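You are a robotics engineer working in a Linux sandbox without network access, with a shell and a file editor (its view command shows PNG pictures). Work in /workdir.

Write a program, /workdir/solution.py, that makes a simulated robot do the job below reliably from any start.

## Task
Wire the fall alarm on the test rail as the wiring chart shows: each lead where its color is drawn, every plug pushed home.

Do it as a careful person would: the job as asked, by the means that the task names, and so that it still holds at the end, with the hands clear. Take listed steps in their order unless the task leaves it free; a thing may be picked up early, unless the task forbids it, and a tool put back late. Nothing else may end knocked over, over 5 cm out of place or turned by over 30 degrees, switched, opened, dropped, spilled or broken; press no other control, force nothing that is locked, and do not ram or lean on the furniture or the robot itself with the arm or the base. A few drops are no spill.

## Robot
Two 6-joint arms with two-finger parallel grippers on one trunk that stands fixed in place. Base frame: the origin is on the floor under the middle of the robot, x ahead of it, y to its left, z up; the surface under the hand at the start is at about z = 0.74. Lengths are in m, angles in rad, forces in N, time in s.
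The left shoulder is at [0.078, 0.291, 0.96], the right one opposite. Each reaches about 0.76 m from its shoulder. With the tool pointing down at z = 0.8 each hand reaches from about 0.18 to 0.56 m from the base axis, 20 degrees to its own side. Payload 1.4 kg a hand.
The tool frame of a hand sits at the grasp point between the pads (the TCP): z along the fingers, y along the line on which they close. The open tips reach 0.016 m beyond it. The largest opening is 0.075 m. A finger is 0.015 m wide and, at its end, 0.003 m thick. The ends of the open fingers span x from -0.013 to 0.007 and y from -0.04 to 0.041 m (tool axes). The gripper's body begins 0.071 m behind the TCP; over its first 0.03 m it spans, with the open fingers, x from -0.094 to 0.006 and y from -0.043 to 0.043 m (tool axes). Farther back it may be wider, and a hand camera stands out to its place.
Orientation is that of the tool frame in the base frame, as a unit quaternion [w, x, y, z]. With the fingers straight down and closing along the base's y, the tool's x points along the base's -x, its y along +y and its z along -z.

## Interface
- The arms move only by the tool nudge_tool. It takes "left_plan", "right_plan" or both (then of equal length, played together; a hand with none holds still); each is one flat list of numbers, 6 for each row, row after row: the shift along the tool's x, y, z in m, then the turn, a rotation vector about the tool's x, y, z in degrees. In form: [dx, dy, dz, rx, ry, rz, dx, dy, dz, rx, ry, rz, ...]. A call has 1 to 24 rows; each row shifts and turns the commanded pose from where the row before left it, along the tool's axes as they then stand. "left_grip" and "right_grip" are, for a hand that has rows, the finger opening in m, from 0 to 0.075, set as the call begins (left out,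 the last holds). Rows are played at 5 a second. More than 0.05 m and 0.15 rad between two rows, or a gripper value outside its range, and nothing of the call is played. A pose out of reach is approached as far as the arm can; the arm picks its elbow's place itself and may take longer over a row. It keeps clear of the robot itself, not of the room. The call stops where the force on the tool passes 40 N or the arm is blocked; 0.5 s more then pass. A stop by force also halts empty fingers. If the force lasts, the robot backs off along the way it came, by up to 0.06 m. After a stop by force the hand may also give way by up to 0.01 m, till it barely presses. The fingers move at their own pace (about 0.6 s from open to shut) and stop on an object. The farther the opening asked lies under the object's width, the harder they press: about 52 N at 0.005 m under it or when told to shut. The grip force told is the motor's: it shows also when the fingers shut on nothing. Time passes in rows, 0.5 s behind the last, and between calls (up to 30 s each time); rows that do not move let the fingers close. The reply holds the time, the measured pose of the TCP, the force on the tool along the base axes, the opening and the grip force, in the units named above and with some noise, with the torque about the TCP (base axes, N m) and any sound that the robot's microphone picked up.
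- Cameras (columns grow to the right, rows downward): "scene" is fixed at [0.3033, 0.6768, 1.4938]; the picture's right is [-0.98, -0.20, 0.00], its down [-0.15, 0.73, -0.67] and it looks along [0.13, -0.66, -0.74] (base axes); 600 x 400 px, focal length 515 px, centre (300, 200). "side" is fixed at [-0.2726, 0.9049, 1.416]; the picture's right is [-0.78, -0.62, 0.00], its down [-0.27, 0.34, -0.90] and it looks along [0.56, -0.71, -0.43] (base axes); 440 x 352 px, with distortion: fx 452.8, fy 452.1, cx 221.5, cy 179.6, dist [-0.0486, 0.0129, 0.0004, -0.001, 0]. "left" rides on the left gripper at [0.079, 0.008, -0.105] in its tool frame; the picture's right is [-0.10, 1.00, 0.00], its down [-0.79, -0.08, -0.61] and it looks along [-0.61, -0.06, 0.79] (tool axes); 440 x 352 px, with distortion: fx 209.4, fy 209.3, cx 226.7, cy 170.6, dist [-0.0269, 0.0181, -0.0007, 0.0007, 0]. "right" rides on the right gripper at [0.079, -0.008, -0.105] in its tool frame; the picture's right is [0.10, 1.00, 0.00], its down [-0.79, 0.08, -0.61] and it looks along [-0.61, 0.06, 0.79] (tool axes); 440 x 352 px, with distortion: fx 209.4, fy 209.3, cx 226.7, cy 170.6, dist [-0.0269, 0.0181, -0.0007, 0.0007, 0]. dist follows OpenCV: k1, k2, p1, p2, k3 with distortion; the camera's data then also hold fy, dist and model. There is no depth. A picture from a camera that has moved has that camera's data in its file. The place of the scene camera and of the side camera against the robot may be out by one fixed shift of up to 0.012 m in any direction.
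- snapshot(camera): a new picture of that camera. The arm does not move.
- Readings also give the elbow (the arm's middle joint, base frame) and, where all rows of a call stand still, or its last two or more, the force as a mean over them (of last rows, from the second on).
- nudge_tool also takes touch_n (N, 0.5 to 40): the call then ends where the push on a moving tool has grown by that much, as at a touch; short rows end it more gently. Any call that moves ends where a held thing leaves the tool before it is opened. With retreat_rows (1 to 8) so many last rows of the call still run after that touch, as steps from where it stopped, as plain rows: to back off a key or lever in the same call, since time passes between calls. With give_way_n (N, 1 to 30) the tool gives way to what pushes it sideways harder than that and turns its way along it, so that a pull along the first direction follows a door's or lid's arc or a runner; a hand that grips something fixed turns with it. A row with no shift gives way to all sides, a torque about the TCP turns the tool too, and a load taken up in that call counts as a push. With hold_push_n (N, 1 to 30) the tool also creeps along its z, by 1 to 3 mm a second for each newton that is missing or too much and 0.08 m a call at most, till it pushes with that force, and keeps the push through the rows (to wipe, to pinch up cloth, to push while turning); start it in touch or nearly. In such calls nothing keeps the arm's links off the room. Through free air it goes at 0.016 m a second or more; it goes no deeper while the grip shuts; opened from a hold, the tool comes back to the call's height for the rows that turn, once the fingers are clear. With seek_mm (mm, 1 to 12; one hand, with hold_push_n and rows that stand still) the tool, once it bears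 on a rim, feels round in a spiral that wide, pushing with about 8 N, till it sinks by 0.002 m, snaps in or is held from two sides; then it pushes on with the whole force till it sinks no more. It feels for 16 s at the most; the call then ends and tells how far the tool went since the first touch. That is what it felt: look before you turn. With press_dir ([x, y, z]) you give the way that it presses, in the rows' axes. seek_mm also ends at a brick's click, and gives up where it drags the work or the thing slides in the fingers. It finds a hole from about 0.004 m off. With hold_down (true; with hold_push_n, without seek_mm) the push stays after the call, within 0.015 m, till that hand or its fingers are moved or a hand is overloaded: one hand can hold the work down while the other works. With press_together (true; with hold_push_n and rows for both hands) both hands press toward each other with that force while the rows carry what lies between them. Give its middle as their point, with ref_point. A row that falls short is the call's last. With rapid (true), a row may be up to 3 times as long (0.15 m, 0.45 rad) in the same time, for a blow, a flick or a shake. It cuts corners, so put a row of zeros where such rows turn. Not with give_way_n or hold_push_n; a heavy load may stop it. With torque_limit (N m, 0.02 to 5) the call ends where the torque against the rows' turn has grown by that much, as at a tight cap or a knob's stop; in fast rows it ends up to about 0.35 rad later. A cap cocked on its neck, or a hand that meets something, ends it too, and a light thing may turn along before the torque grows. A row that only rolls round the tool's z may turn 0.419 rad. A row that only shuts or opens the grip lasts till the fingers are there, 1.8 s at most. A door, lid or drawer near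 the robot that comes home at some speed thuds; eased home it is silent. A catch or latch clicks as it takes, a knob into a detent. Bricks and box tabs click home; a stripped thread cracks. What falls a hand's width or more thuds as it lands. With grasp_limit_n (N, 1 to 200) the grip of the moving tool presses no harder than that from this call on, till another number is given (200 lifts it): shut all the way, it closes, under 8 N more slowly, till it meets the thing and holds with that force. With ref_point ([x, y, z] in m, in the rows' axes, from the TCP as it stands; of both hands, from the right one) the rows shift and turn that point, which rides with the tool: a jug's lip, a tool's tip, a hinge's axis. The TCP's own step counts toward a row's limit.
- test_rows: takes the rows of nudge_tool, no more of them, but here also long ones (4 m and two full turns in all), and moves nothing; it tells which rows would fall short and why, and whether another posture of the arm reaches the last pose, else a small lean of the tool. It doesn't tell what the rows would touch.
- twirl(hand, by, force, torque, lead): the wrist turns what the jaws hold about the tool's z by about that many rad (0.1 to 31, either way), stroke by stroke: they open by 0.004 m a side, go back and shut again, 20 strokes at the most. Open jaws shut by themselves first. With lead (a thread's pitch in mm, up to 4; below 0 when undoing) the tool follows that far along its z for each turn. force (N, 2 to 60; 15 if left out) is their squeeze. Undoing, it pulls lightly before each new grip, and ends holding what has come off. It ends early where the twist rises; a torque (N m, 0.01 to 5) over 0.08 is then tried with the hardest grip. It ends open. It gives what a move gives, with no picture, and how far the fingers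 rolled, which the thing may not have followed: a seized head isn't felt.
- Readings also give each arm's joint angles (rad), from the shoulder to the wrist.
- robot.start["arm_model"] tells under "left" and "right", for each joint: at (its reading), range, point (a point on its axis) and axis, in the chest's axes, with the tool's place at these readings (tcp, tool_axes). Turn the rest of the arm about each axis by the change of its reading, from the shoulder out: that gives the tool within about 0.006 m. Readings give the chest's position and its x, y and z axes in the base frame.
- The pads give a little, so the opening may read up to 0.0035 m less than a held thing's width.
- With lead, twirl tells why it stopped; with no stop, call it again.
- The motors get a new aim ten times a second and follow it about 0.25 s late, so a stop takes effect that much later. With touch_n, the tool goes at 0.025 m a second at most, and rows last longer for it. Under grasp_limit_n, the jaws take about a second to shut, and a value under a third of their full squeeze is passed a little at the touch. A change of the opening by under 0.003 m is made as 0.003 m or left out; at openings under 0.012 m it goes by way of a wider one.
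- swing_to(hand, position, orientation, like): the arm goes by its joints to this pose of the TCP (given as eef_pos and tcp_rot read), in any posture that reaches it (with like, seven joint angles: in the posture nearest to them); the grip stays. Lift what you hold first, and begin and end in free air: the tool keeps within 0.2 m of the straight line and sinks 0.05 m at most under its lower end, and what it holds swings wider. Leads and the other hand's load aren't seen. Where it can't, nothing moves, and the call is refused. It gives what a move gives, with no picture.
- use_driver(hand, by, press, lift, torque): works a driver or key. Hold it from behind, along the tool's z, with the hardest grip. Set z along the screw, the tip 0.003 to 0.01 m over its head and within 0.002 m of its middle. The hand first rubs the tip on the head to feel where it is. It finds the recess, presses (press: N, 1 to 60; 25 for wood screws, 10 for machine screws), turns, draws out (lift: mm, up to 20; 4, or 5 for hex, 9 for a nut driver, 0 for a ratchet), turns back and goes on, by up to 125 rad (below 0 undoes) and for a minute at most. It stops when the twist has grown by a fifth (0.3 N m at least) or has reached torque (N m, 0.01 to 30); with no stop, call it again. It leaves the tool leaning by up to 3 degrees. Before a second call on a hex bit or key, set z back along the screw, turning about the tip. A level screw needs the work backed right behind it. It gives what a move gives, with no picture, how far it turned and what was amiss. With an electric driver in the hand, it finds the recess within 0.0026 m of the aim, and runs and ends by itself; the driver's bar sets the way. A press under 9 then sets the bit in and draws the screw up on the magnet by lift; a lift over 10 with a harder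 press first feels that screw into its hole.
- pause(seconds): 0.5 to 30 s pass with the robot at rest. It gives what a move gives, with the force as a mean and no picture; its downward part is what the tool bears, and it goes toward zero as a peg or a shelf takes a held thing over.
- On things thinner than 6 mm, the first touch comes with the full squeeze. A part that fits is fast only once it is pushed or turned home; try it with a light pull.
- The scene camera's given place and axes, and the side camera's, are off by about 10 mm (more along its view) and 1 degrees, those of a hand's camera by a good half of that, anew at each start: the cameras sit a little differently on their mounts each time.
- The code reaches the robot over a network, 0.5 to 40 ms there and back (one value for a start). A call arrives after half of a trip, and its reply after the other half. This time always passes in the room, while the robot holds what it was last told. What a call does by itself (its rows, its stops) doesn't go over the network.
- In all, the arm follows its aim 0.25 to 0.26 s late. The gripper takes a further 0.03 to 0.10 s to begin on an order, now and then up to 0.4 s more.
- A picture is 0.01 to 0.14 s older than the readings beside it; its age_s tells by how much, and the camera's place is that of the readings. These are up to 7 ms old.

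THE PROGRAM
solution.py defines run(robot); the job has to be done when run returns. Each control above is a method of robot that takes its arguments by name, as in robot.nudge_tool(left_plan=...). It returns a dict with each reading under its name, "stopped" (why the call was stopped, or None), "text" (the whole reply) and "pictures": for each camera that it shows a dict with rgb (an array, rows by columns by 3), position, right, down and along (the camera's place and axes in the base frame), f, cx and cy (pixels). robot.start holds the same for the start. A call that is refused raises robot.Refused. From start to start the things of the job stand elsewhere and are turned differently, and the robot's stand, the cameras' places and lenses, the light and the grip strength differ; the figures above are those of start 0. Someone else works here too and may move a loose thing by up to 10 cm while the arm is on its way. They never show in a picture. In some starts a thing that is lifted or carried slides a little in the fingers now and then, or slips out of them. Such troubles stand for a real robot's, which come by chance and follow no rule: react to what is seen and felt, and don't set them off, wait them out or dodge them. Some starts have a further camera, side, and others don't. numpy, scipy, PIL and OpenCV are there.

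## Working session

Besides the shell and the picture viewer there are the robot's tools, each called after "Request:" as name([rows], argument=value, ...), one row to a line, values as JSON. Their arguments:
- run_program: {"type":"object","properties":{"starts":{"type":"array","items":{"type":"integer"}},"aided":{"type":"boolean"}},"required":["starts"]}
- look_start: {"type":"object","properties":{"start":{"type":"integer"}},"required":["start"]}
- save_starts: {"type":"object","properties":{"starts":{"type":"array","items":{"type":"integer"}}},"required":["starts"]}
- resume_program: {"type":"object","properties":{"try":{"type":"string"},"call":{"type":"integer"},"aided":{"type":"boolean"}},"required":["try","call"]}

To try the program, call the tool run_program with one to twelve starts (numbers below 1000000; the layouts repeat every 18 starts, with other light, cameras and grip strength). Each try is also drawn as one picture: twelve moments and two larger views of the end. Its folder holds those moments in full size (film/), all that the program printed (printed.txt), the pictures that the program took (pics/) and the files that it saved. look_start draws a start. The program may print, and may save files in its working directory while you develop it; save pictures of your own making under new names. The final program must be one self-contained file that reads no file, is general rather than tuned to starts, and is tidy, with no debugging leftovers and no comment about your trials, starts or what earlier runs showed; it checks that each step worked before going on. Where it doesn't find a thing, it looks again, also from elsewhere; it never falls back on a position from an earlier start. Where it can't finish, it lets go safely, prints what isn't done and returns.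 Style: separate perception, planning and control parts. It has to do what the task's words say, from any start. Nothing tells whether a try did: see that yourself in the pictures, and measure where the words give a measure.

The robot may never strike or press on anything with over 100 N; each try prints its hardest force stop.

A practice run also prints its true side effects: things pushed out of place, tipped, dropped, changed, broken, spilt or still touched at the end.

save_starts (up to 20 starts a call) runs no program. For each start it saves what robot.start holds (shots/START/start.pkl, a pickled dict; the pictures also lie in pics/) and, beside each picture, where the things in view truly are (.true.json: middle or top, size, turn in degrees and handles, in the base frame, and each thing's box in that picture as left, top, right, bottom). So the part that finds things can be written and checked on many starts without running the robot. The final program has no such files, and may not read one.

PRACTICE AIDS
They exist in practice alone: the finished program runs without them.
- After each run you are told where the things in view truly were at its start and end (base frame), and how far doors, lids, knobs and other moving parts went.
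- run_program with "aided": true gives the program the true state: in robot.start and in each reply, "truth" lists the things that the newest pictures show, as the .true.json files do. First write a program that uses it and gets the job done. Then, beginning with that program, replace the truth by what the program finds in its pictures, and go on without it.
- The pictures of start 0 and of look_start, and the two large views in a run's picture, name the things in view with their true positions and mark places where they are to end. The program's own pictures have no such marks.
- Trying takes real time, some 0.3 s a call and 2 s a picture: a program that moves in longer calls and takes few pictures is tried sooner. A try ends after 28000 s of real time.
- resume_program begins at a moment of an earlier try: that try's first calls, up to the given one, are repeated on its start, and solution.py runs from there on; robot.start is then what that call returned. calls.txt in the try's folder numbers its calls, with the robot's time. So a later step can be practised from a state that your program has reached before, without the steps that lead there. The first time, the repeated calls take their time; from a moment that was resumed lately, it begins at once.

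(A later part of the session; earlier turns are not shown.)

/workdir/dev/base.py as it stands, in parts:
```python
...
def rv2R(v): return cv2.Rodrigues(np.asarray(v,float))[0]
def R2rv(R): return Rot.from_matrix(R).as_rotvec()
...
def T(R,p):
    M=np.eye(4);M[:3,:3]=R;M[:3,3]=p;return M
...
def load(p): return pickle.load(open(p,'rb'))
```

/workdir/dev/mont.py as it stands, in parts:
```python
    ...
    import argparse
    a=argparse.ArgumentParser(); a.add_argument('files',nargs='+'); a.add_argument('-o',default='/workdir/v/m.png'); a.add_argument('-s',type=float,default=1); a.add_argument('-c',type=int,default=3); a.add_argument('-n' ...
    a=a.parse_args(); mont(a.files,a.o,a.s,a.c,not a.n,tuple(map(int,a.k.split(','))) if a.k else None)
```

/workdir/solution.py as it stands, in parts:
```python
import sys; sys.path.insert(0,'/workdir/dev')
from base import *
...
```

Request:
run_program(starts=[0,3,14], aided=true)

```text
start 0: the program ran to its end; ended at 133 s after 139 calls; force stops 0; side effects: none; picture: runs/003_start0/film.png
truly, at the start (base frame, m): blue lead middle [0.247, 0.218, 0.743]; blue plug middle [0.348, 0.132, 0.747], turned -141.0 degrees; blue plug middle [0.309, 0.1, 0.747], turned -141.0 degrees; green lead middle [0.463, 0.295, 0.743]; green plug middle [0.497, 0.166, 0.747], turned -176.0 degrees; green plug middle [0.447, 0.163, 0.747], turned -176.0 degrees; yellow lead middle [0.303, -0.139, 0.743]; yellow plug middle [0.302, -0.006, 0.747], turned -10.0 degrees; yellow plug middle [0.351, -0.015, 0.747], turned -10.0 degrees; red lead middle [0.474, 0.102, 0.743]; red plug middle [0.492, -0.015, 0.747], turned 159.0 degrees; red plug middle [0.446, 0.003, 0.747], turned 159.0 degrees; black lead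 middle [0.483, -0.235, 0.743]; black plug middle [0.461, -0.113, 0.747], turned -1.0 degrees; black plug middle [0.511, -0.115, 0.747], turned -1.0 degrees
truly, at the end (base frame, m): blue lead middle [0.247, 0.218, 0.743]; blue plug middle [0.348, 0.132, 0.747], turned -141.0 degrees; blue plug middle [0.309, 0.1, 0.747], turned -141.0 degrees; green lead middle [0.463, 0.295, 0.743]; green plug middle [0.497, 0.166, 0.747], turned -176.0 degrees; green plug middle [0.447, 0.163, 0.747], turned -176.0 degrees; yellow lead middle [0.303, -0.139, 0.743]; yellow plug middle [0.302, -0.006, 0.747], turned -10.0 degrees; yellow plug middle [0.351, -0.015, 0.747], turned -10.0 degrees; red lead middle [0.474, 0.102, 0.743]; red plug middle [0.492, -0.015, 0.747], turned 159.0 degrees; red plug middle [0.446, 0.003, 0.747], turned 159.0 degrees; black lead middle [0.483, -0.235, 0.743]; black plug middle [0.461, -0.113, 0.747], turned -1.0 degrees; black plug middle [0.511, -0.115, 0.747], turned -1.0 degrees
 [2.0, 1.1, -0.8] None
move right [ 0.38 -0.18  0.83] 3 clock 91.4 err [-1.3 -2.2 -4.6] [-0.74  1.18 -0.79] [1.9, 2.4, -1.0] None
move right [ 0.38 -0.26  0.83] 3 clock 93.0 err [-1.9 -1.2 -4.5] [-0.41  1.4  -0.7 ] [2.5, 0.8, -0.1] None
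move right [ 0.38 -0.34  0.83] 3 clock 94.6 err [-4.  -2.2 -3.6] [-0.12  1.29 -0.86] [0.7, -0.4, -1.0] None
move right [ 0.42 -0.34  0.8 ] 2 clock 96.0 err [-7.3 -1.6 -0.8] [-0.11  1.04 -0.03] [-1.9, -0.4, 1.0] None
move right [ 0.42 -0.26  0.8 ] 3 clock 97.5 err [-5.9  0.1 -0.2] [0.26 0.82 0.78] [-2.1, -1.1, 0.2] None
move right [ 0.42 -0.18  0.8 ] 3 clock 99.1 err [-0.8  1.   3.7] [ 0.71 -0.38  0.9 ] [-0.6, 0.0, 0.0] None
move right [ 0.42 -0.1   0.8 ] 3 clock 100.7 err [-1.8  1.6  3.6] [ 0.82 -0.13  0.93] [-1.8, -1.0, 0.1] None
move right [ 0.42 -0.02  0.8 ] 3 clock 102.3 err [-2.   1.4  3.8] [0.85 0.09 0.82] [-1.1, -2.8, -0.3] None
move right [ 0.33 -0.05  0.81] 4 clock 104.1 err [ 3.8 -1.1 -5.7] [-0.94 -0.39  0.07] [1.3, 2.2, -0.4] None
move right [ 0.33 -0.15  0.81] 4 clock 105.8 err [-0.2 -1.2 -3.2] [-0.78  0.66 -0.84] [1.9, 1.4, -0.7] None
move right [ 0.33 -0.25  0.81] 4 clock 107.6 err [-1.4 -0.7 -2.7] [-0.67  1.   -0.82] [2.7, 1.5, -0.6] None
move right [ 0.36 -0.25  0.83] 5 clock 109.6 err [-5.1 -0.6 -7.1] [-0.55  0.86 -0.75] [-0.2, 0.7, -2.3] None
move right [ 0.38 -0.25  0.83] 5 clock 111.6 err [-2.9 -0.4  0.5] [-0.39 -0.38 -0.42] [-1.9, 0.9, 1.1] None
move right [ 0.38 -0.25  0.82] 4 clock 113.4 err [-2.6 -1.1  0.6] [-0.56 -0.29 -0.72] [-1.8, 0.8, 0.6] None
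move right [ 0.36 -0.1   0.82] 6 clock 115.6 err [-6.  -1.7  1.7] [0.28 0.52 0.72] [-1.9, -0.9, 0.3] None
move right [ 0.36 -0.1   0.82] 5 clock 117.5 err [-1.5 -1.1 -5.8] [-0.41  1.17  0.86] [2.0, 0.0, -1.3] None
move right [ 0.36 -0.1   0.83] 7 clock 119.9 err [-4.3 -2.8 -6.9] [0.12 0.87 0.5 ] [-1.2, -0.3, -1.1] None
move right [ 0.36 -0.05  0.83] 5 clock 121.9 err [-2.8 -0.5  1.9] [0.71 0.19 0.33] [-2.1, -2.2, -0.2] None
move right [ 0.36 -0.05  0.83] 5 clock 123.9 err [-1.6 -0.8  3.1] [-0.19 -0.61  1.03] [-1.8, -1.5, 0.3] None
move right [ 0.36 -0.15  0.83] 6 clock 126.1 err [ 0.2  4.6 -0.4] [ 0.76  0.1  -0.52] [0.5, 1.2, 0.5] None
move right [ 0.36 -0.15  0.83] 5 clock 128.2 err [-1.5 -1.5 -5.4] [-1.35  1.16 -0.39] [2.2, 0.2, -0.9] None
move right [ 0.3  -0.3   0.92] 7 clock 130.6 err [-4.1  3.6 -7.1] [ 0.57  1.03 -0.46] [-0.9, 0.3, -0.7] None
move right [ 0.25 -0.42  1.  ] 6 clock 132.7 err [-1.8  1.3 -6.9] [ 0.57  0.92 -0.46] [-0.4, 0.2, -0.4] None

start 3: the program ran to its end; ended at 129 s after 139 calls; force stops 0; side effects: none; picture: runs/003_start3/film.png
truly, at the start (base frame, m): blue lead middle [0.317, 0.212, 0.743]; blue plug middle [0.348, 0.082, 0.747], turned -177.0 degrees; blue plug middle [0.298, 0.08, 0.747], turned -177.0 degrees; green lead middle [0.493, 0.255, 0.743]; green plug middle [0.503, 0.122, 0.747], turned 173.0 degrees; green plug middle [0.453, 0.128, 0.747], turned 173.0 degrees; yellow lead middle [0.319, -0.222, 0.743]; yellow plug middle [0.342, -0.091, 0.747], turned -21.0 degrees; yellow plug middle [0.389, -0.109, 0.747], turned -21.0 degrees; red lead middle [0.466, -0.015, 0.743]; red plug middle [0.484, -0.147, 0.747], turned 177.0 degrees; red plug middle [0.434, -0.144, 0.747], turned 177.0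 degrees; black lead middle [0.422, -0.372, 0.743]; black plug middle [0.388, -0.253, 0.747], turned 4.0 degrees; black plug middle [0.438, -0.249, 0.747], turned 4.0 degrees
truly, at the end (base frame, m): blue lead middle [0.317, 0.212, 0.743]; blue plug middle [0.348, 0.082, 0.747], turned -177.0 degrees; blue plug middle [0.298, 0.08, 0.747], turned -177.0 degrees; green lead middle [0.493, 0.255, 0.743]; green plug middle [0.503, 0.122, 0.747], turned 173.0 degrees; green plug middle [0.453, 0.128, 0.747], turned 173.0 degrees; yellow lead middle [0.319, -0.222, 0.743]; yellow plug middle [0.342, -0.091, 0.747], turned -21.0 degrees; yellow plug middle [0.389, -0.109, 0.747], turned -21.0 degrees; red lead middle [0.466, -0.015, 0.743]; red plug middle [0.484, -0.147, 0.747], turned 177.0 degrees; red plug middle [0.434, -0.144, 0.747], turned 177.0 degrees; black lead middle [0.422, -0.372, 0.743]; black plug middle [0.388, -0.253, 0.747], turned 4.0 degrees; black plug middle [0.438, -0.249, 0.747], turned 4.0 degrees
8, 1.3, -0.1] None
move right [ 0.38 -0.18  0.83] 3 clock 89.2 err [-1.1 -1.2 -4.6] [-1.02  0.82 -0.63] [2.0, 1.3, -0.1] None
move right [ 0.38 -0.26  0.83] 3 clock 90.7 err [-1.  -0.8 -3.2] [-0.66  0.93 -0.65] [0.9, 0.8, -0.6] None
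move right [ 0.38 -0.34  0.83] 3 clock 92.2 err [-3.4 -1.3 -3.2] [-0.29  0.93 -0.67] [1.4, -0.3, -0.4] None
move right [ 0.42 -0.34  0.8 ] 2 clock 93.6 err [-7.3 -2.5  0.4] [-0.33  0.57 -0.09] [-1.9, 0.6, 0.7] None
move right [ 0.42 -0.26  0.8 ] 3 clock 95.1 err [-4.  0.  1.] [ 0.15 -0.02  0.75] [-1.6, -0.6, -0.6] None
move right [ 0.42 -0.18  0.8 ] 3 clock 96.6 err [-0.5  1.1  3.1] [ 0.46 -0.85  0.95] [-1.8, -1.2, -1.0] None
move right [ 0.42 -0.1   0.8 ] 3 clock 98.1 err [-0.6  1.2  4.9] [ 0.82 -0.74  0.93] [-1.0, -2.0, 0.6] None
move right [ 0.42 -0.02  0.8 ] 3 clock 99.6 err [-0.9  1.6  5.5] [ 0.85 -0.6   0.82] [-2.4, -1.3, -0.2] None
move right [ 0.33 -0.05  0.81] 4 clock 101.3 err [ 4.5 -2.4 -7.1] [-1.17 -0.28  0.03] [2.0, 1.0, -1.2] None
move right [ 0.33 -0.15  0.81] 4 clock 103.1 err [-0.9 -0.7 -3.6] [-1.16  0.66 -0.67] [1.9, 1.0, -1.2] None
move right [ 0.33 -0.25  0.81] 4 clock 104.8 err [-0.4 -1.3 -2.9] [-0.9   0.77 -0.86] [1.0, 1.3, -0.4] None
move right [ 0.36 -0.25  0.83] 5 clock 106.7 err [-3.7 -0.2 -6.5] [-0.45  0.63 -0.38] [0.1, 0.6, -2.7] None
move right [ 0.38 -0.25  0.83] 5 clock 108.7 err [-1.5 -0.1  0.8] [-0.57 -0.36 -0.34] [-0.6, 0.0, 0.7] None
move right [ 0.38 -0.25  0.82] 4 clock 110.4 err [-1.3 -0.3  0.8] [-0.58 -0.71 -0.31] [-1.5, 1.2, -0.1] None
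move right [ 0.36 -0.1   0.82] 6 clock 112.6 err [-5.7 -2.   1.3] [0.34 0.12 0.63] [-1.4, -1.4, 0.3] None
move right [ 0.36 -0.1   0.82] 5 clock 114.5 err [-2.1 -2.1 -6.7] [-0.37  1.46  0.66] [0.8, 0.5, -1.1] None
move right [ 0.36 -0.1   0.83] 7 clock 116.8 err [-3.3 -2.9 -6.7] [-0.1   0.76  0.45] [-1.0, -1.2, -0.3] None
move right [ 0.36 -0.05  0.83] 5 clock 118.7 err [-1.5 -1.1  2.5] [0.76 0.06 0.47] [-1.8, -2.8, 0.0] None
move right [ 0.36 -0.05  0.83] 5 clock 120.6 err [-2.2 -0.7  3. ] [-0.14 -0.78  0.95] [-1.8, -1.7, -0.5] None
move right [ 0.36 -0.15  0.83] 6 clock 122.8 err [-1.5  3.7 -1. ] [ 0.79  0.35 -0.33] [0.5, 1.0, -0.1] None
move right [ 0.36 -0.15  0.83] 5 clock 124.7 err [-2.5 -1.1 -5.9] [-1.34  1.17 -0.5 ] [2.0, 0.1, 0.0] None
move right [ 0.3  -0.3   0.92] 7 clock 127.0 err [-3.4  3.6 -7.5] [ 0.34  1.15 -0.23] [0.4, 0.0, -1.0] None
move right [ 0.25 -0.42  1.  ] 6 clock 129.1 err [-0.7  1.9 -6.2] [ 0.34  0.69 -0.34] [1.0, 0.5, -0.5] None

start 14: the program ran to its end; ended at 132 s after 139 calls; force stops 0; side effects: none; picture: runs/003_start14/film.png
truly, at the start (base frame, m): blue lead middle [0.314, 0.273, 0.743]; blue plug middle [0.325, 0.14, 0.747], turned 174.0 degrees; blue plug middle [0.275, 0.145, 0.747], turned 174.0 degrees; green lead middle [0.43, 0.366, 0.743]; green plug middle [0.453, 0.235, 0.747], turned 179.0 degrees; green plug middle [0.403, 0.236, 0.747], turned 179.0 degrees; yellow lead middle [0.311, -0.117, 0.743]; yellow plug middle [0.3, 0.016, 0.747], turned -6.0 degrees; yellow plug middle [0.349, 0.011, 0.747], turned -6.0 degrees; red lead middle [0.417, 0.084, 0.743]; red plug middle [0.458, -0.043, 0.747], turned -173.0 degrees; red plug middle [0.408, -0.049, 0.747], turned -173.0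 degrees; black lead middle [0.414, -0.295, 0.743]; black plug middle [0.406, -0.172, 0.747], turned -8.0 degrees; black plug middle [0.456, -0.179, 0.747], turned -8.0 degrees
truly, at the end (base frame, m): blue lead middle [0.314, 0.273, 0.743]; blue plug middle [0.325, 0.14, 0.747], turned 174.0 degrees; blue plug middle [0.275, 0.145, 0.747], turned 174.0 degrees; green lead middle [0.43, 0.366, 0.743]; green plug middle [0.453, 0.235, 0.747], turned 179.0 degrees; green plug middle [0.403, 0.236, 0.747], turned 179.0 degrees; yellow lead middle [0.311, -0.117, 0.743]; yellow plug middle [0.3, 0.016, 0.747], turned -6.0 degrees; yellow plug middle [0.349, 0.011, 0.747], turned -6.0 degrees; red lead middle [0.417, 0.084, 0.743]; red plug middle [0.458, -0.043, 0.747], turned -173.0 degrees; red plug middle [0.408, -0.049, 0.747], turned -173.0 degrees; black lead middle [0.414, -0.295, 0.743]; black plug middle [0.406, -0.172, 0.747], turned -8.0 degrees; black plug middle [0.456, -0.179, 0.747], turned -8.0 degrees
 [0.9, 1.0, -1.2] None
move right [ 0.38 -0.18  0.83] 3 clock 91.0 err [-0.5 -1.3 -5.3] [-1.02  0.93 -0.63] [2.0, 1.0, -0.2] None
move right [ 0.38 -0.26  0.83] 3 clock 92.6 err [-1.4 -2.6 -4. ] [-0.66  1.04 -0.65] [2.4, 0.1, -0.5] None
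move right [ 0.38 -0.34  0.83] 3 clock 94.1 err [-2.7 -1.  -3.5] [-0.41  0.93 -0.7 ] [1.1, 1.8, -0.1] None
move right [ 0.42 -0.34  0.8 ] 2 clock 95.5 err [-8.5 -1.5 -1.7] [-0.47  0.93 -0.01] [-2.1, 0.1, 0.9] None
move right [ 0.42 -0.26  0.8 ] 3 clock 97.0 err [-5.5  1.  -0.3] [0.04 0.34 0.72] [-2.3, -0.2, 0.8] None
move right [ 0.42 -0.18  0.8 ] 3 clock 98.6 err [-2.   1.2  4.1] [ 0.41 -0.74  0.7 ] [-1.9, -0.8, 1.2] None
move right [ 0.42 -0.1   0.8 ] 3 clock 100.1 err [-0.3  2.1  2.8] [ 0.52 -0.49  0.73] [-2.4, -0.9, 0.5] None
move right [ 0.42 -0.02  0.8 ] 3 clock 101.6 err [-0.9  2.1  5.8] [ 0.77 -0.38  0.68] [-2.2, -2.3, 0.7] None
move right [ 0.33 -0.05  0.81] 4 clock 103.4 err [ 4.9  0.3 -5.2] [-0.62 -0.17  0.24] [1.2, 1.5, -1.6] None
move right [ 0.33 -0.15  0.81] 4 clock 105.1 err [-0.7 -1.7 -1.6] [-0.86  0.77 -0.38] [1.2, 1.1, -0.7] None
move right [ 0.33 -0.25  0.81] 4 clock 106.9 err [-1.9 -1.  -3.1] [-0.64  1.11 -0.35] [2.1, 0.1, -0.7] None
move right [ 0.36 -0.25  0.83] 5 clock 108.8 err [-5.3 -1.1 -7.4] [-0.68  0.94 -0.31] [0.1, 1.3, -2.0] None
move right [ 0.38 -0.25  0.83] 5 clock 110.8 err [-1.9 -0.6  0.9] [-0.72 -0.7  -0.52] [-2.2, 0.6, -0.2] None
move right [ 0.38 -0.25  0.82] 4 clock 112.5 err [-1.  -1.1  1.4] [-0.67 -0.48 -0.18] [-2.3, 0.2, 0.1] None
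move right [ 0.36 -0.1   0.82] 6 clock 114.7 err [-6.5 -1.7  1.9] [0.2  0.48 0.54] [-1.3, -1.6, 0.6] None
move right [ 0.36 -0.1   0.82] 5 clock 116.6 err [-1.3 -0.6 -5.6] [-0.35  1.22  0.51] [2.2, 1.4, -0.4] None
move right [ 0.36 -0.1   0.83] 7 clock 119.0 err [-3.8 -2.  -4.7] [0.05 0.65 0.83] [-0.5, -0.3, -0.1] None
move right [ 0.36 -0.05  0.83] 5 clock 120.9 err [-2.  -0.9  3.3] [ 0.95 -0.08  0.56] [-0.9, -2.6, 0.2] None
move right [ 0.36 -0.05  0.83] 5 clock 122.9 err [0.3 0.3 3.1] [-0.04 -1.13  0.68] [-1.2, -0.8, 0.1] None
move right [ 0.36 -0.15  0.83] 6 clock 125.2 err [ 0.   4.7 -0.7] [ 0.4   0.06 -0.41] [1.6, 1.3, -0.3] None
move right [ 0.36 -0.15  0.83] 5 clock 127.2 err [-2.  -1.2 -4.1] [-1.11  0.81 -0.41] [1.5, 0.1, -0.9] None
move right [ 0.3  -0.3   0.92] 7 clock 129.5 err [-2.9  3.8 -4.4] [ 0.34  1.15 -0.34] [0.2, 0.2, -1.2] None
move right [ 0.25 -0.42  1.  ] 6 clock 131.7 err [-0.9  1.2 -5.7] [ 0.46  0.8  -0.23] [-0.3, 0.6, -0.8] None
```

```bash
cd /workdir; cat >> dev/base.py <<'EOF'
class Cam:
    def __init__(s,pic):
        s.rgb=pic['rgb']; s.p=np.array(pic['position'],float)
        R=np.array([pic['right'],pic['down'],pic['along']]).T; u,_,v=np.linalg.svd(R); s.R=u@v
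        s.K=np.array([[pic['f'],0,pic['cx']],[0,pic.get('fy',pic['f']),pic['cy']],[0,0,1.]]); s.d=np.array(pic.get('dist',np.zeros(5)),float)
        s.T=T(s.R,s.p)
    def proj(s,P,M=None):
        M=s.T if M is None else M
        Q=(np.asarray(P)-M[:3,3])@M[:3,:3]
        z=np.maximum(Q[...,2],1e-3); x=Q[...,0]/z; y=Q[...,1]/z; r=np.minimum(x*x+y*y,4)
        k1,k2,p1,p2,k3=s.d; g=1+r*(k1+r*(k2+r*k3))
        return np.stack([s.K[0,0]*(x*g+2*p1*x*y+p2*(r+2*x*x))+s.K[0,2],s.K[1,1]*(y*g+p1*(r+2*y*y)+2*p2*x*y)+s.K[1,2]],-1)
    def rays(s,uv):
        n=cv2.undistortPoints(np.asarray(uv,float).reshape(-1,1,2),s.K,s.d).reshape(-1,2)
        return np.c_[n,np.ones(len(n))]
def views(run):
    log=load(run+'/log.pkl'); out=[]; last=log[0][2]; n=0
    for i,(name,kw,r) in enumerate(log):
        if 'clock' in r: last=r
        if name=='snapshot':
            c=kw['camera']; v=Cam(r['pictures'][c]); v.hand=c; v.read=last; v.truth=r.get('truth'); v.i=i; out.append(v)
    return log[0][2],out
EOF
cat > /tmp/a.py <<'EOF'
import sys; sys.path.insert(0,'/workdir/dev')
from base import *
st,V=views('/workdir/runs/003_start3')
ims=[]
for k in (7,12,11,41,42,46):
    v=V[k]; im=cv2.resize(v.rgb[::-1,::-1],None,fx=2,fy=2,interpolation=cv2.INTER_CUBIC).copy()
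    for t in v.truth:
        if 'plug' in t['name']:
            u=v.proj(t['centre']); u=(np.array([439,351])-u)*2+0.5
            cv2.circle(im,tuple(np.int32(u)),3,(255,0,255),-1)
    cv2.putText(im,str(k),(5,25),0,1,(255,0,255),2); ims.append(im[100:600])
cv2.imwrite('/workdir/v/m.png',np.vstack([np.hstack(ims[i:i+2]) for i in (0,2,4)])[...,::-1])
EOF
python3 /tmp/a.py
```

```text
(no output)
```

View /workdir/v/m.png

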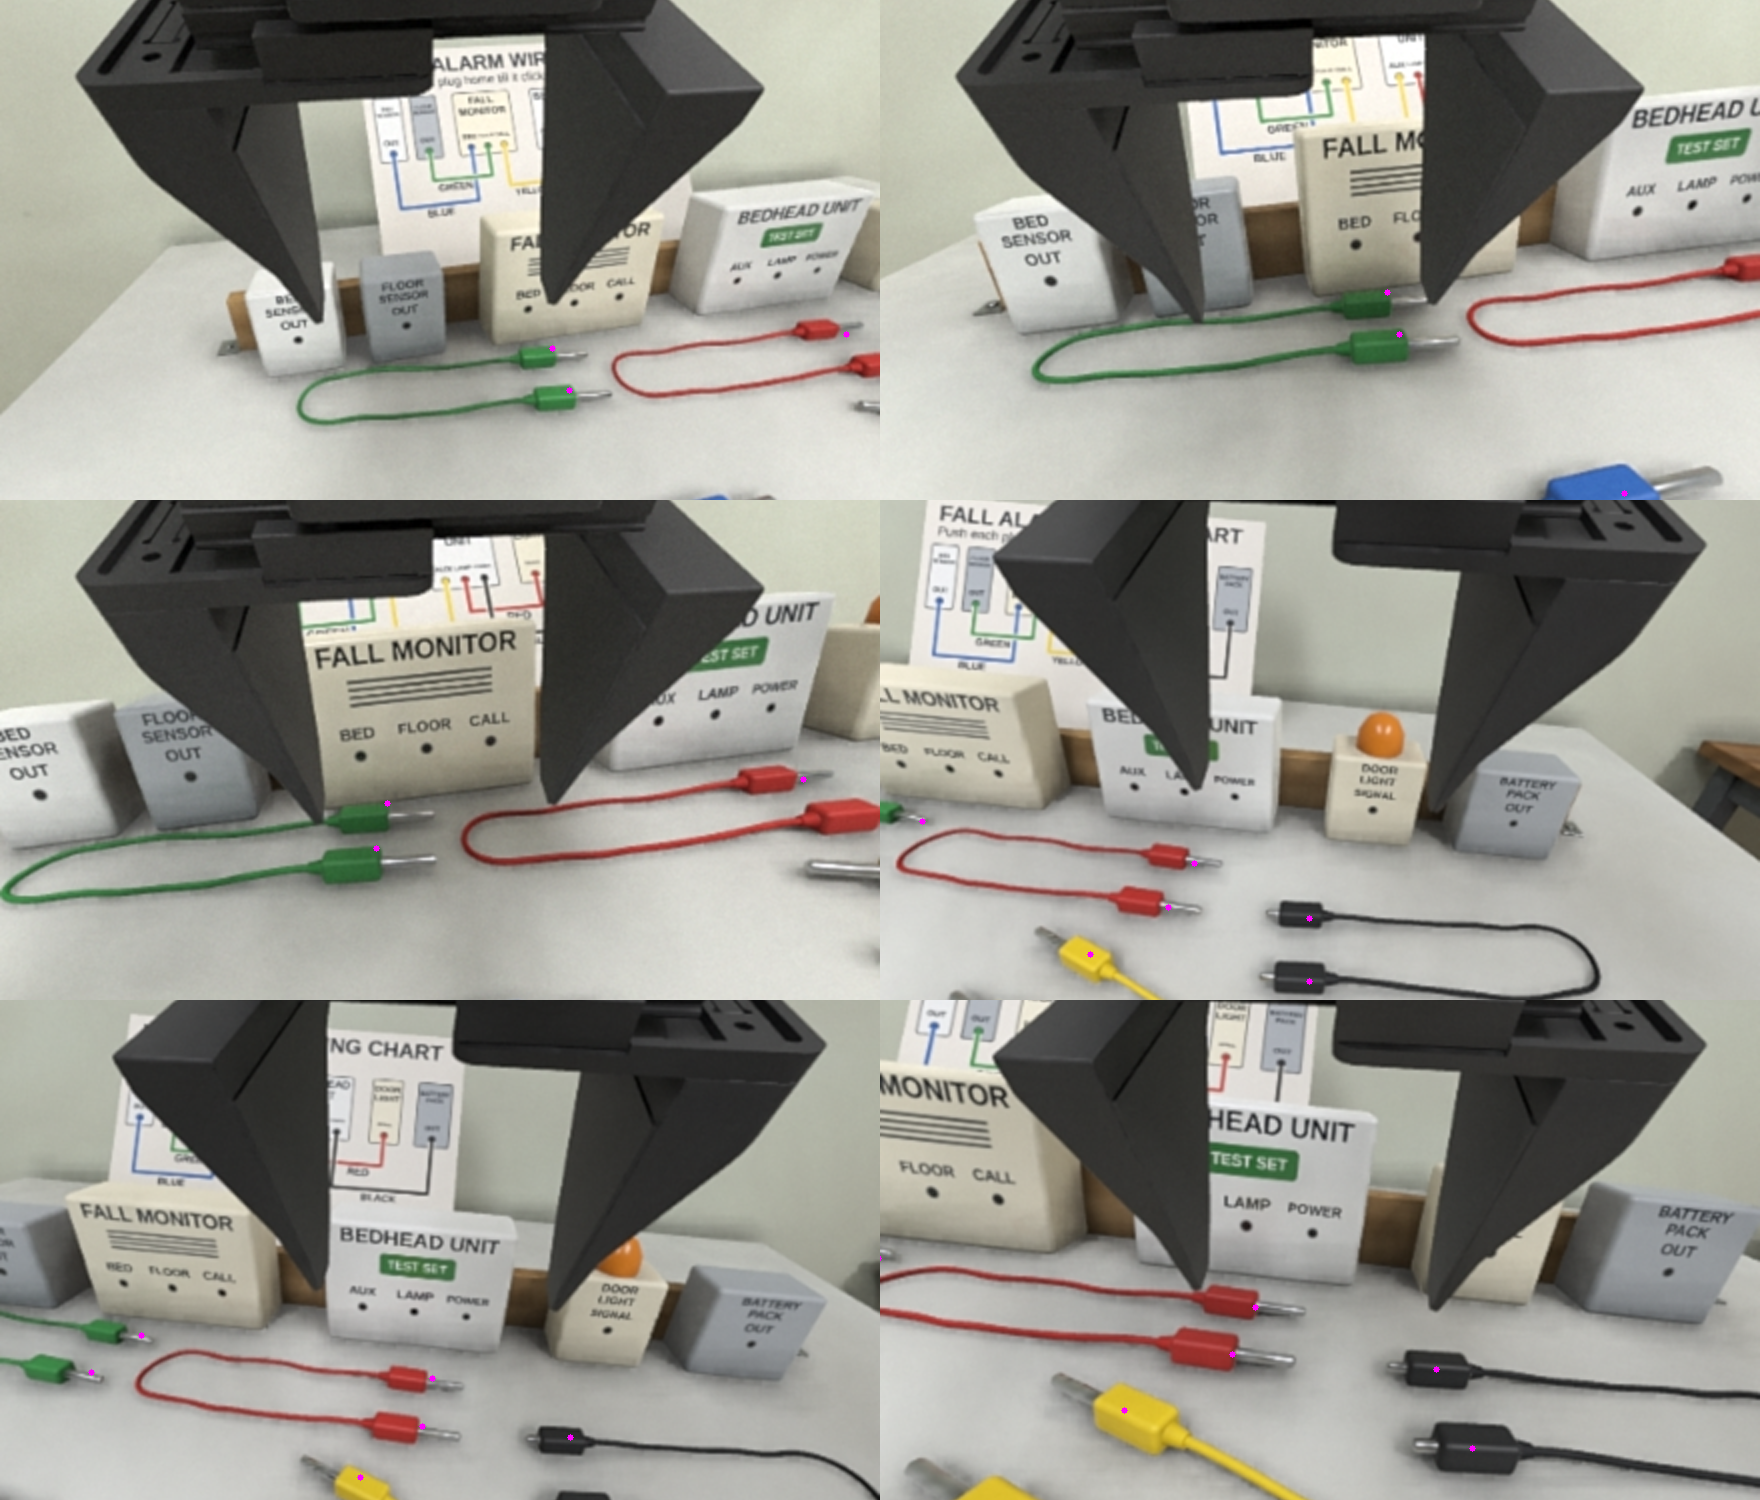

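```bash
cd /workdir; cat > /tmp/a.py <<'EOF'
import sys; sys.path.insert(0,'/workdir/dev')
from base import *
from scipy.optimize import least_squares
st,V=views('/workdir/runs/003_start3')
C={7:{0:(298,340),1:(406,326),2:(528,309),3:(574,302),4:(619,297),5:(737,280),6:(777,275),7:(817,270)},
12:{0:(170,281),2:(476,244),5:(757,211),6:(812,204),7:(866,198)},
11:{0:(40,294),1:(190,276),2:(360,256),3:(426,248),4:(490,241),5:(659,220),6:(715,214),7:(771,208)},
41:{2:(21,264),3:(70,268),4:(118,273),5:(254,287),7:(354,296),8:(492,310),9:(633,324)},
42:{2:(123,283),3:(172,288),4:(222,293),5:(362,306),6:(414,311),7:(466,316),8:(607,330),9:(751,344)},
46:{3:(52,192),4:(118,198),6:(366,225),7:(432,233),9:(788,272)}}
def refine(g,u):
    for it in range(4):
        p=cv2.getRectSubPix(g,(13,13),tuple(map(float,u))); yy,xx=np.mgrid[-6:7,-6:7]
        bg=np.percentile(p,70); w=np.clip((bg-p)/(bg-p.min())-0.25,0,None)*(xx**2+yy**2<=25)
        u=u+np.array([(w*xx).sum(),(w*yy).sum()])/w.sum()
    return u
O={}
for k,d in C.items():
    g=V[k].rgb.astype(np.float32).mean(2)
    O[k]={i:refine(g,np.array([439,351])-(np.array(u)+[0,100]-0.5)/2) for i,u in d.items()}
ks=list(C)
def un(x):
    S=x[:30].reshape(10,3); return S,[V[k].T@T(rv2R(x[30+6*j:33+6*j]),x[33+6*j:36+6*j]) for j,k in enumerate(ks)]
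def f(x):
    S,M=un(x); r=[]
    for j,k in enumerate(ks):
        for i,u in O[k].items(): r+=list((V[k].proj(S[i],M[j])-u)/0.15)
        r+=list(x[30+6*j:33+6*j]/0.05)+list(x[33+6*j:36+6*j]/0.007)
    return np.array(r)
x0=np.r_[np.c_[np.full(10,0.54),np.linspace(0.33,-0.33,10),np.full(10,0.77)].ravel(),np.zeros(6*len(ks))]
s=least_squares(f,x0); S,M=un(s.x); print(np.round(S*1000,1),s.cost)
c=S.mean(0); d=np.linalg.svd(S-c)[2]; print(np.round((S-c)@d.T*1000,1)); print(np.round(np.diff((S-c)@d[0])*1000,1))
print(np.round(np.degrees(s.x[30:].reshape(-1,6)[:,:3]),1),np.round(s.x[30:].reshape(-1,6)[:,3:]*1000,1))
pickle.dump((S,dict(zip(ks,M)),O),open('/tmp/s3.pkl','wb'))
EOF
python3 /tmp/a.py
```

```text
[[ 511.3  336.4  781.2]
 [ 516.5  246.5  779.9]
 [ 523.6  136.9  778. ]
 [ 526.4   91.9  777.3]
 [ 529.4   46.4  776.4]
 [ 537.6  -82.3  774.3]
 [ 540.5 -129.4  773.5]
 [ 543.4 -176.8  772.7]
 [ 550.9 -306.8  771.1]
 [ 559.9 -441.3  768.5]] 2.9133768475708024
[[-3.650e+02 -1.000e-01 -0.000e+00]
 [-2.750e+02  3.000e-01  0.000e+00]
 [-1.651e+02  1.000e-01 -0.000e+00]
 [-1.200e+02  0.000e+00 -0.000e+00]
 [-7.440e+01 -2.000e-01  0.000e+00]
 [ 5.460e+01 -2.000e-01 -0.000e+00]
 [ 1.017e+02 -3.000e-01  0.000e+00]
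 [ 1.493e+02 -2.000e-01  0.000e+00]
 [ 2.795e+02  6.000e-01 -0.000e+00]
 [ 4.144e+02 -1.000e-01 -0.000e+00]]
[ 90.  109.9  45.1  45.6 129.   47.2  47.5 130.2 134.9]
[[-0.3 -0.8  1.2]
 [-0.6 -0.2  1.7]
 [-0.4 -0.4  1.5]
 [ 0.5 -0.9 -1.9]
 [ 0.  -0.8 -2.1]
 [ 0.9 -0.2 -1.6]] [[-0.1  0.1  2.2]
 [-0.4  0.9 -3.1]
 [ 0.9  0.4 -3.3]
 [-2.4 -0.4 -1.1]
 [ 1.5 -0.1  1.9]
 [ 0.5 -0.7  3.4]]
```

```bash
cd /workdir; cat > dev/mosaic0.py <<'EOF'
import sys; sys.path.insert(0,'/workdir/dev')
from base import *
st,V=views('/workdir/runs/003_start3')
S,M,O=load('/tmp/s3.pkl')
c=S.mean(0); ey=S[0]-S[9]; ey/=np.linalg.norm(ey); ex=np.cross(ey,[0,0,1]); ex/=np.linalg.norm(ex); ez=np.cross(ex,ey)
yy,zz=np.meshgrid(np.arange(0.43,-0.48,-0.0005),np.arange(0.095,-0.045,-0.0005))
P=c+yy[...,None]*ey+zz[...,None]*ez
ims=[]
for k in M:
    uv=V[k].proj(P,M[k]).astype(np.float32); ims.append(cv2.remap(V[k].rgb,uv[...,0],uv[...,1],cv2.INTER_CUBIC))
cv2.imwrite('/workdir/v/m.png',np.vstack(ims[:5])[...,::-1])
EOF
python3 dev/mosaic0.py
```

```text
(no output)
```

View /workdir/v/m.png

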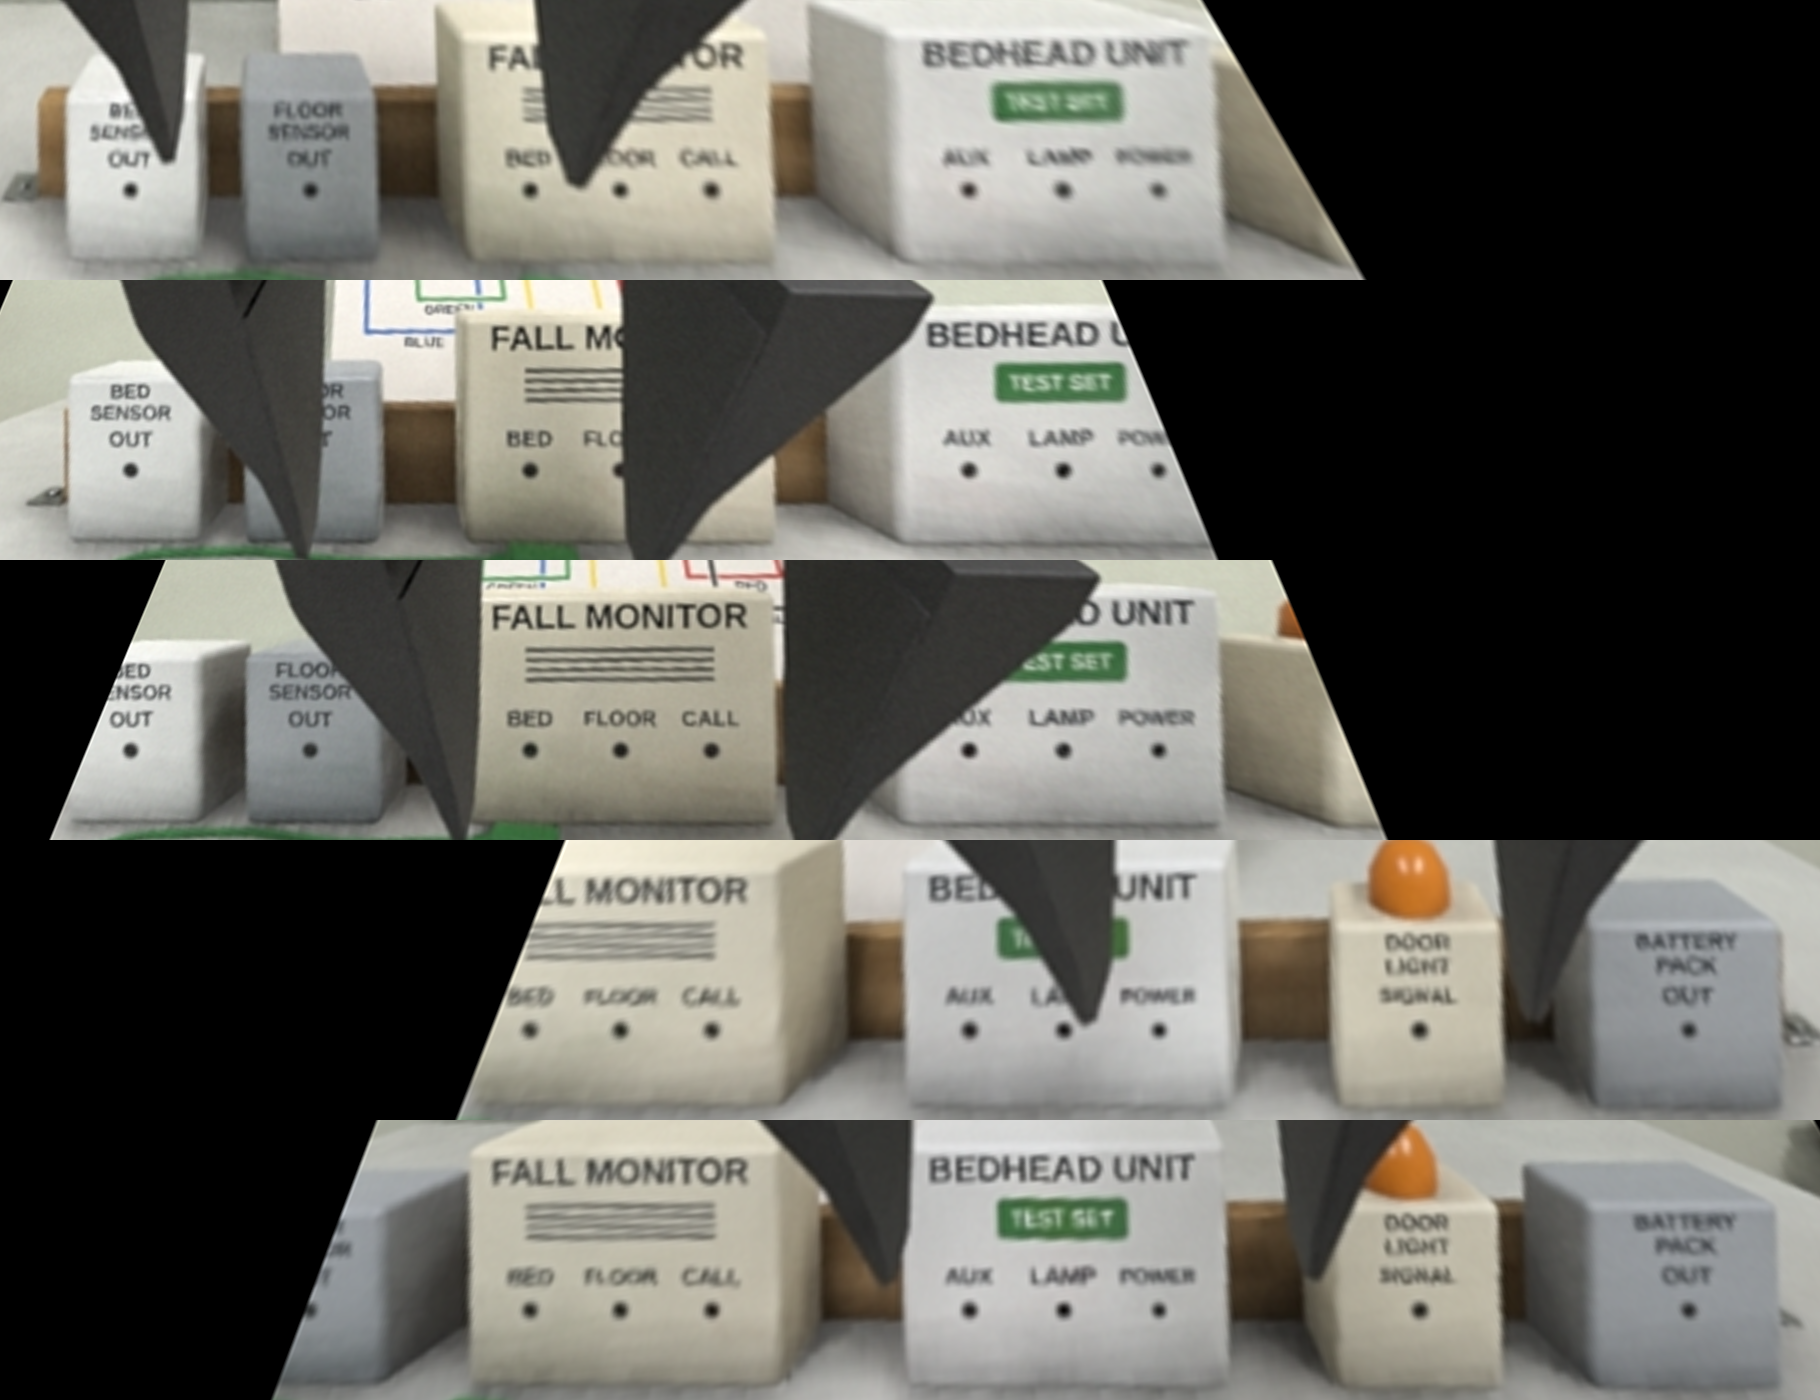

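```bash
cd /workdir; cat > dev/marks0.py <<'EOF'
import sys; sys.path.insert(0,'/workdir/dev')
from base import *
from scipy.optimize import least_squares
# rail frame: x into the faces (0 = face plane), y to the left, z up from the socket row
def w(a,b,z,h): return [0.43-(a+b)/2*0.0005,z*0.0005,(b-a)*0.00025,h/2000]
M0=[w(p-7,p+7,0,7) for p in (131,310,530,620,711,969,1063,1158,1419,1688)]
M0+=[w(110,150,79,7.5),w(90,171,57,7.5),w(109,153,31,8),w(274,343,79,7.5),w(269,350,57,7.5),w(288,332,31,8),
w(492,574,133,13),w(586,747,133,13),w(526,714,85.5,18),w(508,552,32,8),w(584,656,32,8),w(682,740,32,8),
w(929,1102,140,13.5),w(1114,1195,140,13.5),w(997,1128,91.5,19.5),w(945,992,33,8),w(1030,1095,33,8),w(1120,1195,33,8),
w(1385,1452,88,8),w(1385,1452,64,8),w(1380,1457,34,8),w(1634,1736,88,8),w(1655,1718,64,8),w(1662,1713,34,8)]
M0=np.array(M0)
FACES=np.array([[0.43-b*0.0005,0.43-a*0.0005,t*0.0005] for a,b,t in [(72,190,95),(252,370,95),(478,765,152),(916,1215,160),(1345,1492,104),(1602,1772,104)]])
def rectify(v,M,ys,zs,g):
    yy,zz=np.meshgrid(ys,zs); P=np.stack([0*yy,yy,zz],-1)
    uv=v.proj(P,M).astype(np.float32); Q=(P-M[:3,3])@M[:3,:3]
    ok=(Q[...,2]>0.03)&(np.abs(Q[...,0])<1.3*Q[...,2])&(np.abs(Q[...,1])<1.1*Q[...,2])&(uv[...,0]>1)&(uv[...,0]<438)&(uv[...,1]>1)&(uv[...,1]<350)
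    return cv2.remap(g,uv[...,0],uv[...,1],cv2.INTER_LINEAR),ok
def template(MK,ys,zs):
    yy,zz=np.meshgrid(ys,zs); t=np.zeros(yy.shape,np.float32); face=np.zeros(yy.shape,bool)
    for a,b,top in FACES: face|=(yy>a)&(yy<b)&(zz<top)&(zz>-0.02)
    for i,(y,z,hw,hh) in enumerate(MK): t[(abs(yy-y)<hw)&(abs(zz-z)<hh)]=3 if i<10 else 1 if hh<0.006 else 0.5
    t[face]-=t[face].mean(); t[~face]=0
    return t
def coarse(v,M,MK,span=(0.03,0.03),rolls=(-4,-2,0,2,4),dists=(-0.02,-0.01,0,0.01,0.02),yaws=(-3,0,3)):
    s=0.002; g=v.rgb[...,1].astype(np.float32)
    ys=np.arange(0.41,-0.47,-s); zs=np.arange(0.085,-0.02,-s); t=cv2.GaussianBlur(template(MK,ys,zs),(0,0),0.7)
    ny,nz=int(span[0]/s),int(span[1]/s); Y=ys[0]+s*(ny-np.arange(len(ys)+2*ny)); Z=zs[0]+s*(nz-np.arange(len(zs)+2*nz))
    g=cv2.GaussianBlur(g,(0,0),0.6); best=(-1,None); piv=M[:3,3]+M[:3,2]*0.13
    for r in rolls:
      for yw in yaws:
        R=rv2R(np.radians([r,0,yw]))
        for d in dists:
            N=T(R,piv-R@piv+[d,0,0])@M
            im,ok=rectify(v,N,Y,Z,g); bg=cv2.morphologyEx(im,cv2.MORPH_CLOSE,np.ones((7,7),np.uint8))
            D=np.clip(1-im/np.maximum(bg,1),0,0.45)*ok*(bg>70)
            sc=cv2.matchTemplate(D.astype(np.float32),t,cv2.TM_CCORR); _,mx,_,(i,j)=cv2.minMaxLoc(sc)
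            if mx>best[0]: best=(mx,T(np.eye(3),[0,(i-ny)*s,(j-nz)*s])@N)
    return best
def measure(v,M,MK):
    g=v.rgb[...,1].astype(np.float32); out={}; s=0.0005
    for i,(y,z,hw,hh) in enumerate(MK):
        my=0.0035 if i>=10 else 0.004; mz=0.004 if i<10 else 0.0018 if hh<0.006 else 0.0025
        dy=np.arange(-round((hw+my)/s),round((hw+my)/s)+1)*s; dz=np.arange(-round((hh+mz)/s),round((hh+mz)/s)+1)*s
        c=np.array([y,z]); good=True
        for it in range(5):
            im,ok=rectify(v,M,c[0]+dy,c[1]+dz,g)
            if not ok.all(): good=False;break
            rim=np.r_[im[0],im[-1],im[:,0],im[:,-1]]; bg=np.percentile(rim,70)
            D=np.clip(1-im/bg-0.1,0,None)
            if D.sum()<5: good=False;break
            c=c+[D.sum(0)@dy/D.sum(),D.sum(1)@dz/D.sum()]
        if not good: continue
        rimdark=1-np.percentile(rim,2)/bg; mass=D.sum()*s*s/(4*hw*hh)
        if bg<70 or rimdark>0.25 or mass<0.08 or mass>0.6 or np.abs(c-[y,z]).max()>0.004: continue
        out[i]=(v.proj([0,c[0],c[1]],M),mass,rimdark)
    return out
def fit(v,M,prior,obs,MK):
    ids=list(obs); P=np.c_[np.zeros(len(ids)),MK[ids,:2]]; U=np.array([obs[i][0] for i in ids]); piv=np.array([-0.079,0,0.105])*0+[0,0,0.13]
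    def pose(x): R=rv2R(x[:3]); return prior@T(R,x[3:]+piv-R@piv)
    sg=np.where(np.array(ids)<10,0.15,0.3)[:,None]
    def f(x): return np.r_[((v.proj(P,pose(x))-U)/sg).ravel(),x[:3]/0.06,x[3:]/0.01]
    D=np.linalg.inv(prior)@M; x0=np.r_[R2rv(D[:3,:3]),D[:3,3]-piv+D[:3,:3]@piv]
    s=least_squares(f,x0,loss='soft_l1',x_scale=[1,1,1,.2,.2,.2]); return pose(s.x),s
if __name__=='__main__':
    res=[]
    for run in (0,3,14):
        st,V=views(f'/workdir/runs/003_start{run}')
        W=T(np.eye(3),[0.52,0,0.775])
        sc,M=coarse(V[8],np.linalg.inv(W)@V[8].T,M0,span=(0.12,0.04),dists=np.arange(-0.05,0.051,0.01),yaws=(-6,-3,0,3,6))
        W1=V[8].T@np.linalg.inv(M)
        sc,M=coarse(V[41],np.linalg.inv(W)@V[41].T,M0,span=(0.12,0.04),dists=np.arange(-0.05,0.051,0.01),yaws=(-6,-3,0,3,6))
        W2=V[41].T@np.linalg.inv(M)
        p=(W1[:3,3]+W2[:3,3])/2; yaw=(R2rv(W1[:3,:3])[2]+R2rv(W2[:3,:3])[2])/2; W=T(rv2R([0,0,yaw]),[p[0],p[1],0.775]); print(run,W1[:3,3],W2[:3,3],np.degrees(yaw))
        line=''
        for k,v in enumerate(V):
            pr=np.linalg.inv(W)@v.T; sc,M=coarse(v,pr,M0); obs={}
            for it in range(3):
                obs=measure(v,M,M0)
                if len(obs)<4: break
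                M,s=fit(v,M,pr,obs,M0)
            line+=' %d:%d/%d'%(k,sc,len(obs))
            if len(obs)>=6: res.append((run,k,M,obs,W))
        print(line)
    pickle.dump(res,open('/tmp/res0.pkl','wb'))
EOF
time python3 dev/marks0.py
```

```text
0 [0.53       0.0192893  0.77637843] [0.57       0.02169033 0.77346281] -2.6819624837890717e-17
 0:196/19 1:124/10 2:128/9 3:143/13 4:139/12 5:100/10 6:162/19 7:217/19 8:253/27 9:275/21 10:149/9 11:229/13 12:193/17 13:132/8 14:162/15 15:180/11 16:106/7 17:169/7 18:228/12 19:113/7 20:101/9 21:179/10 22:137/8 23:154/13 24:168/15 25:82/7 26:26/2 27:151/13 28:216/11 29:205/8 30:63/3 31:71/4 32:190/12 33:120/12 34:216/23 35:117/3 36:117/8 37:133/10 38:132/8 39:91/7 40:192/12 41:244/16 42:281/18 43:287/21 44:169/10 45:265/15 46:139/10 47:100/5 48:170/8 49:142/6 50:115/5 51:103/4 52:232/12 53:106/4 54:109/6 55:173/11 56:89/2 57:140/9 58:165/13 59:69/2 60:62/1 61:144/14 62:207/10 63:141/5 64:69/5 65:69/1 66:175/8 67:91/5
3 [ 0.53930645 -0.02360914  0.771     ] [ 0.53831872 -0.01773656  0.78278752] 2.9999999999999996
 0:166/19 1:98/6 2:116/9 3:128/10 4:115/10 5:95/10 6:153/15 7:158/18 8:222/25 9:231/20 10:141/10 11:223/17 12:164/11 13:75/7 14:141/10 15:128/9 16:73/6 17:118/10 18:227/14 19:101/5 20:103/9 21:144/8 22:88/7 23:127/13 24:113/12 25:48/2 26:37/1 27:140/12 28:174/13 29:156/8 30:62/2 31:60/4 32:166/12 33:124/13 34:229/20 35:117/7 36:117/5 37:119/9 38:118/9 39:105/9 40:163/14 41:169/18 42:192/26 43:192/19 44:162/11 45:190/15 46:165/12 47:104/7 48:154/8 49:150/7 50:101/7 51:146/6 52:200/12 53:101/4 54:99/5 55:160/12 56:97/7 57:129/8 58:150/9 59:62/3 60:34/2 61:169/13 62:174/11 63:173/11 64:76/7 65:95/3 66:172/9 67:73/7
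14 [0.47311532 0.01467351 0.787     ] [0.49       0.01392574 0.75366493] -1.5000000000000002
 0:173/20 1:128/8 2:133/9 3:114/9 4:111/9 5:107/10 6:169/17 7:200/17 8:245/25 9:226/22 10:131/4 11:190/15 12:139/9 13:114/8 14:174/10 15:123/4 16:127/8 17:112/5 18:145/3 19:105/4 20:86/3 21:220/9 22:69/3 23:116/5 24:156/15 25:63/5 26:49/2 27:133/10 28:190/14 29:169/9 30:105/10 31:74/2 32:194/12 33:94/7 34:204/20 35:139/10 36:131/9 37:113/9 38:115/9 39:133/5 40:179/13 41:238/16 42:267/20 43:268/20 44:144/6 45:226/12 46:83/5 47:190/8 48:99/3 49:58/2 50:172/9 51:74/2 52:177/4 53:141/3 54:123/5 55:151/4 56:70/3 57:106/5 58:163/15 59:70/3 60:80/1 61:142/11 62:227/13 63:127/4 64:91/6 65:88/1 66:166/8 67:104/6
real	1m17.445s
user	1m6.999s
sys	0m10.473s
```

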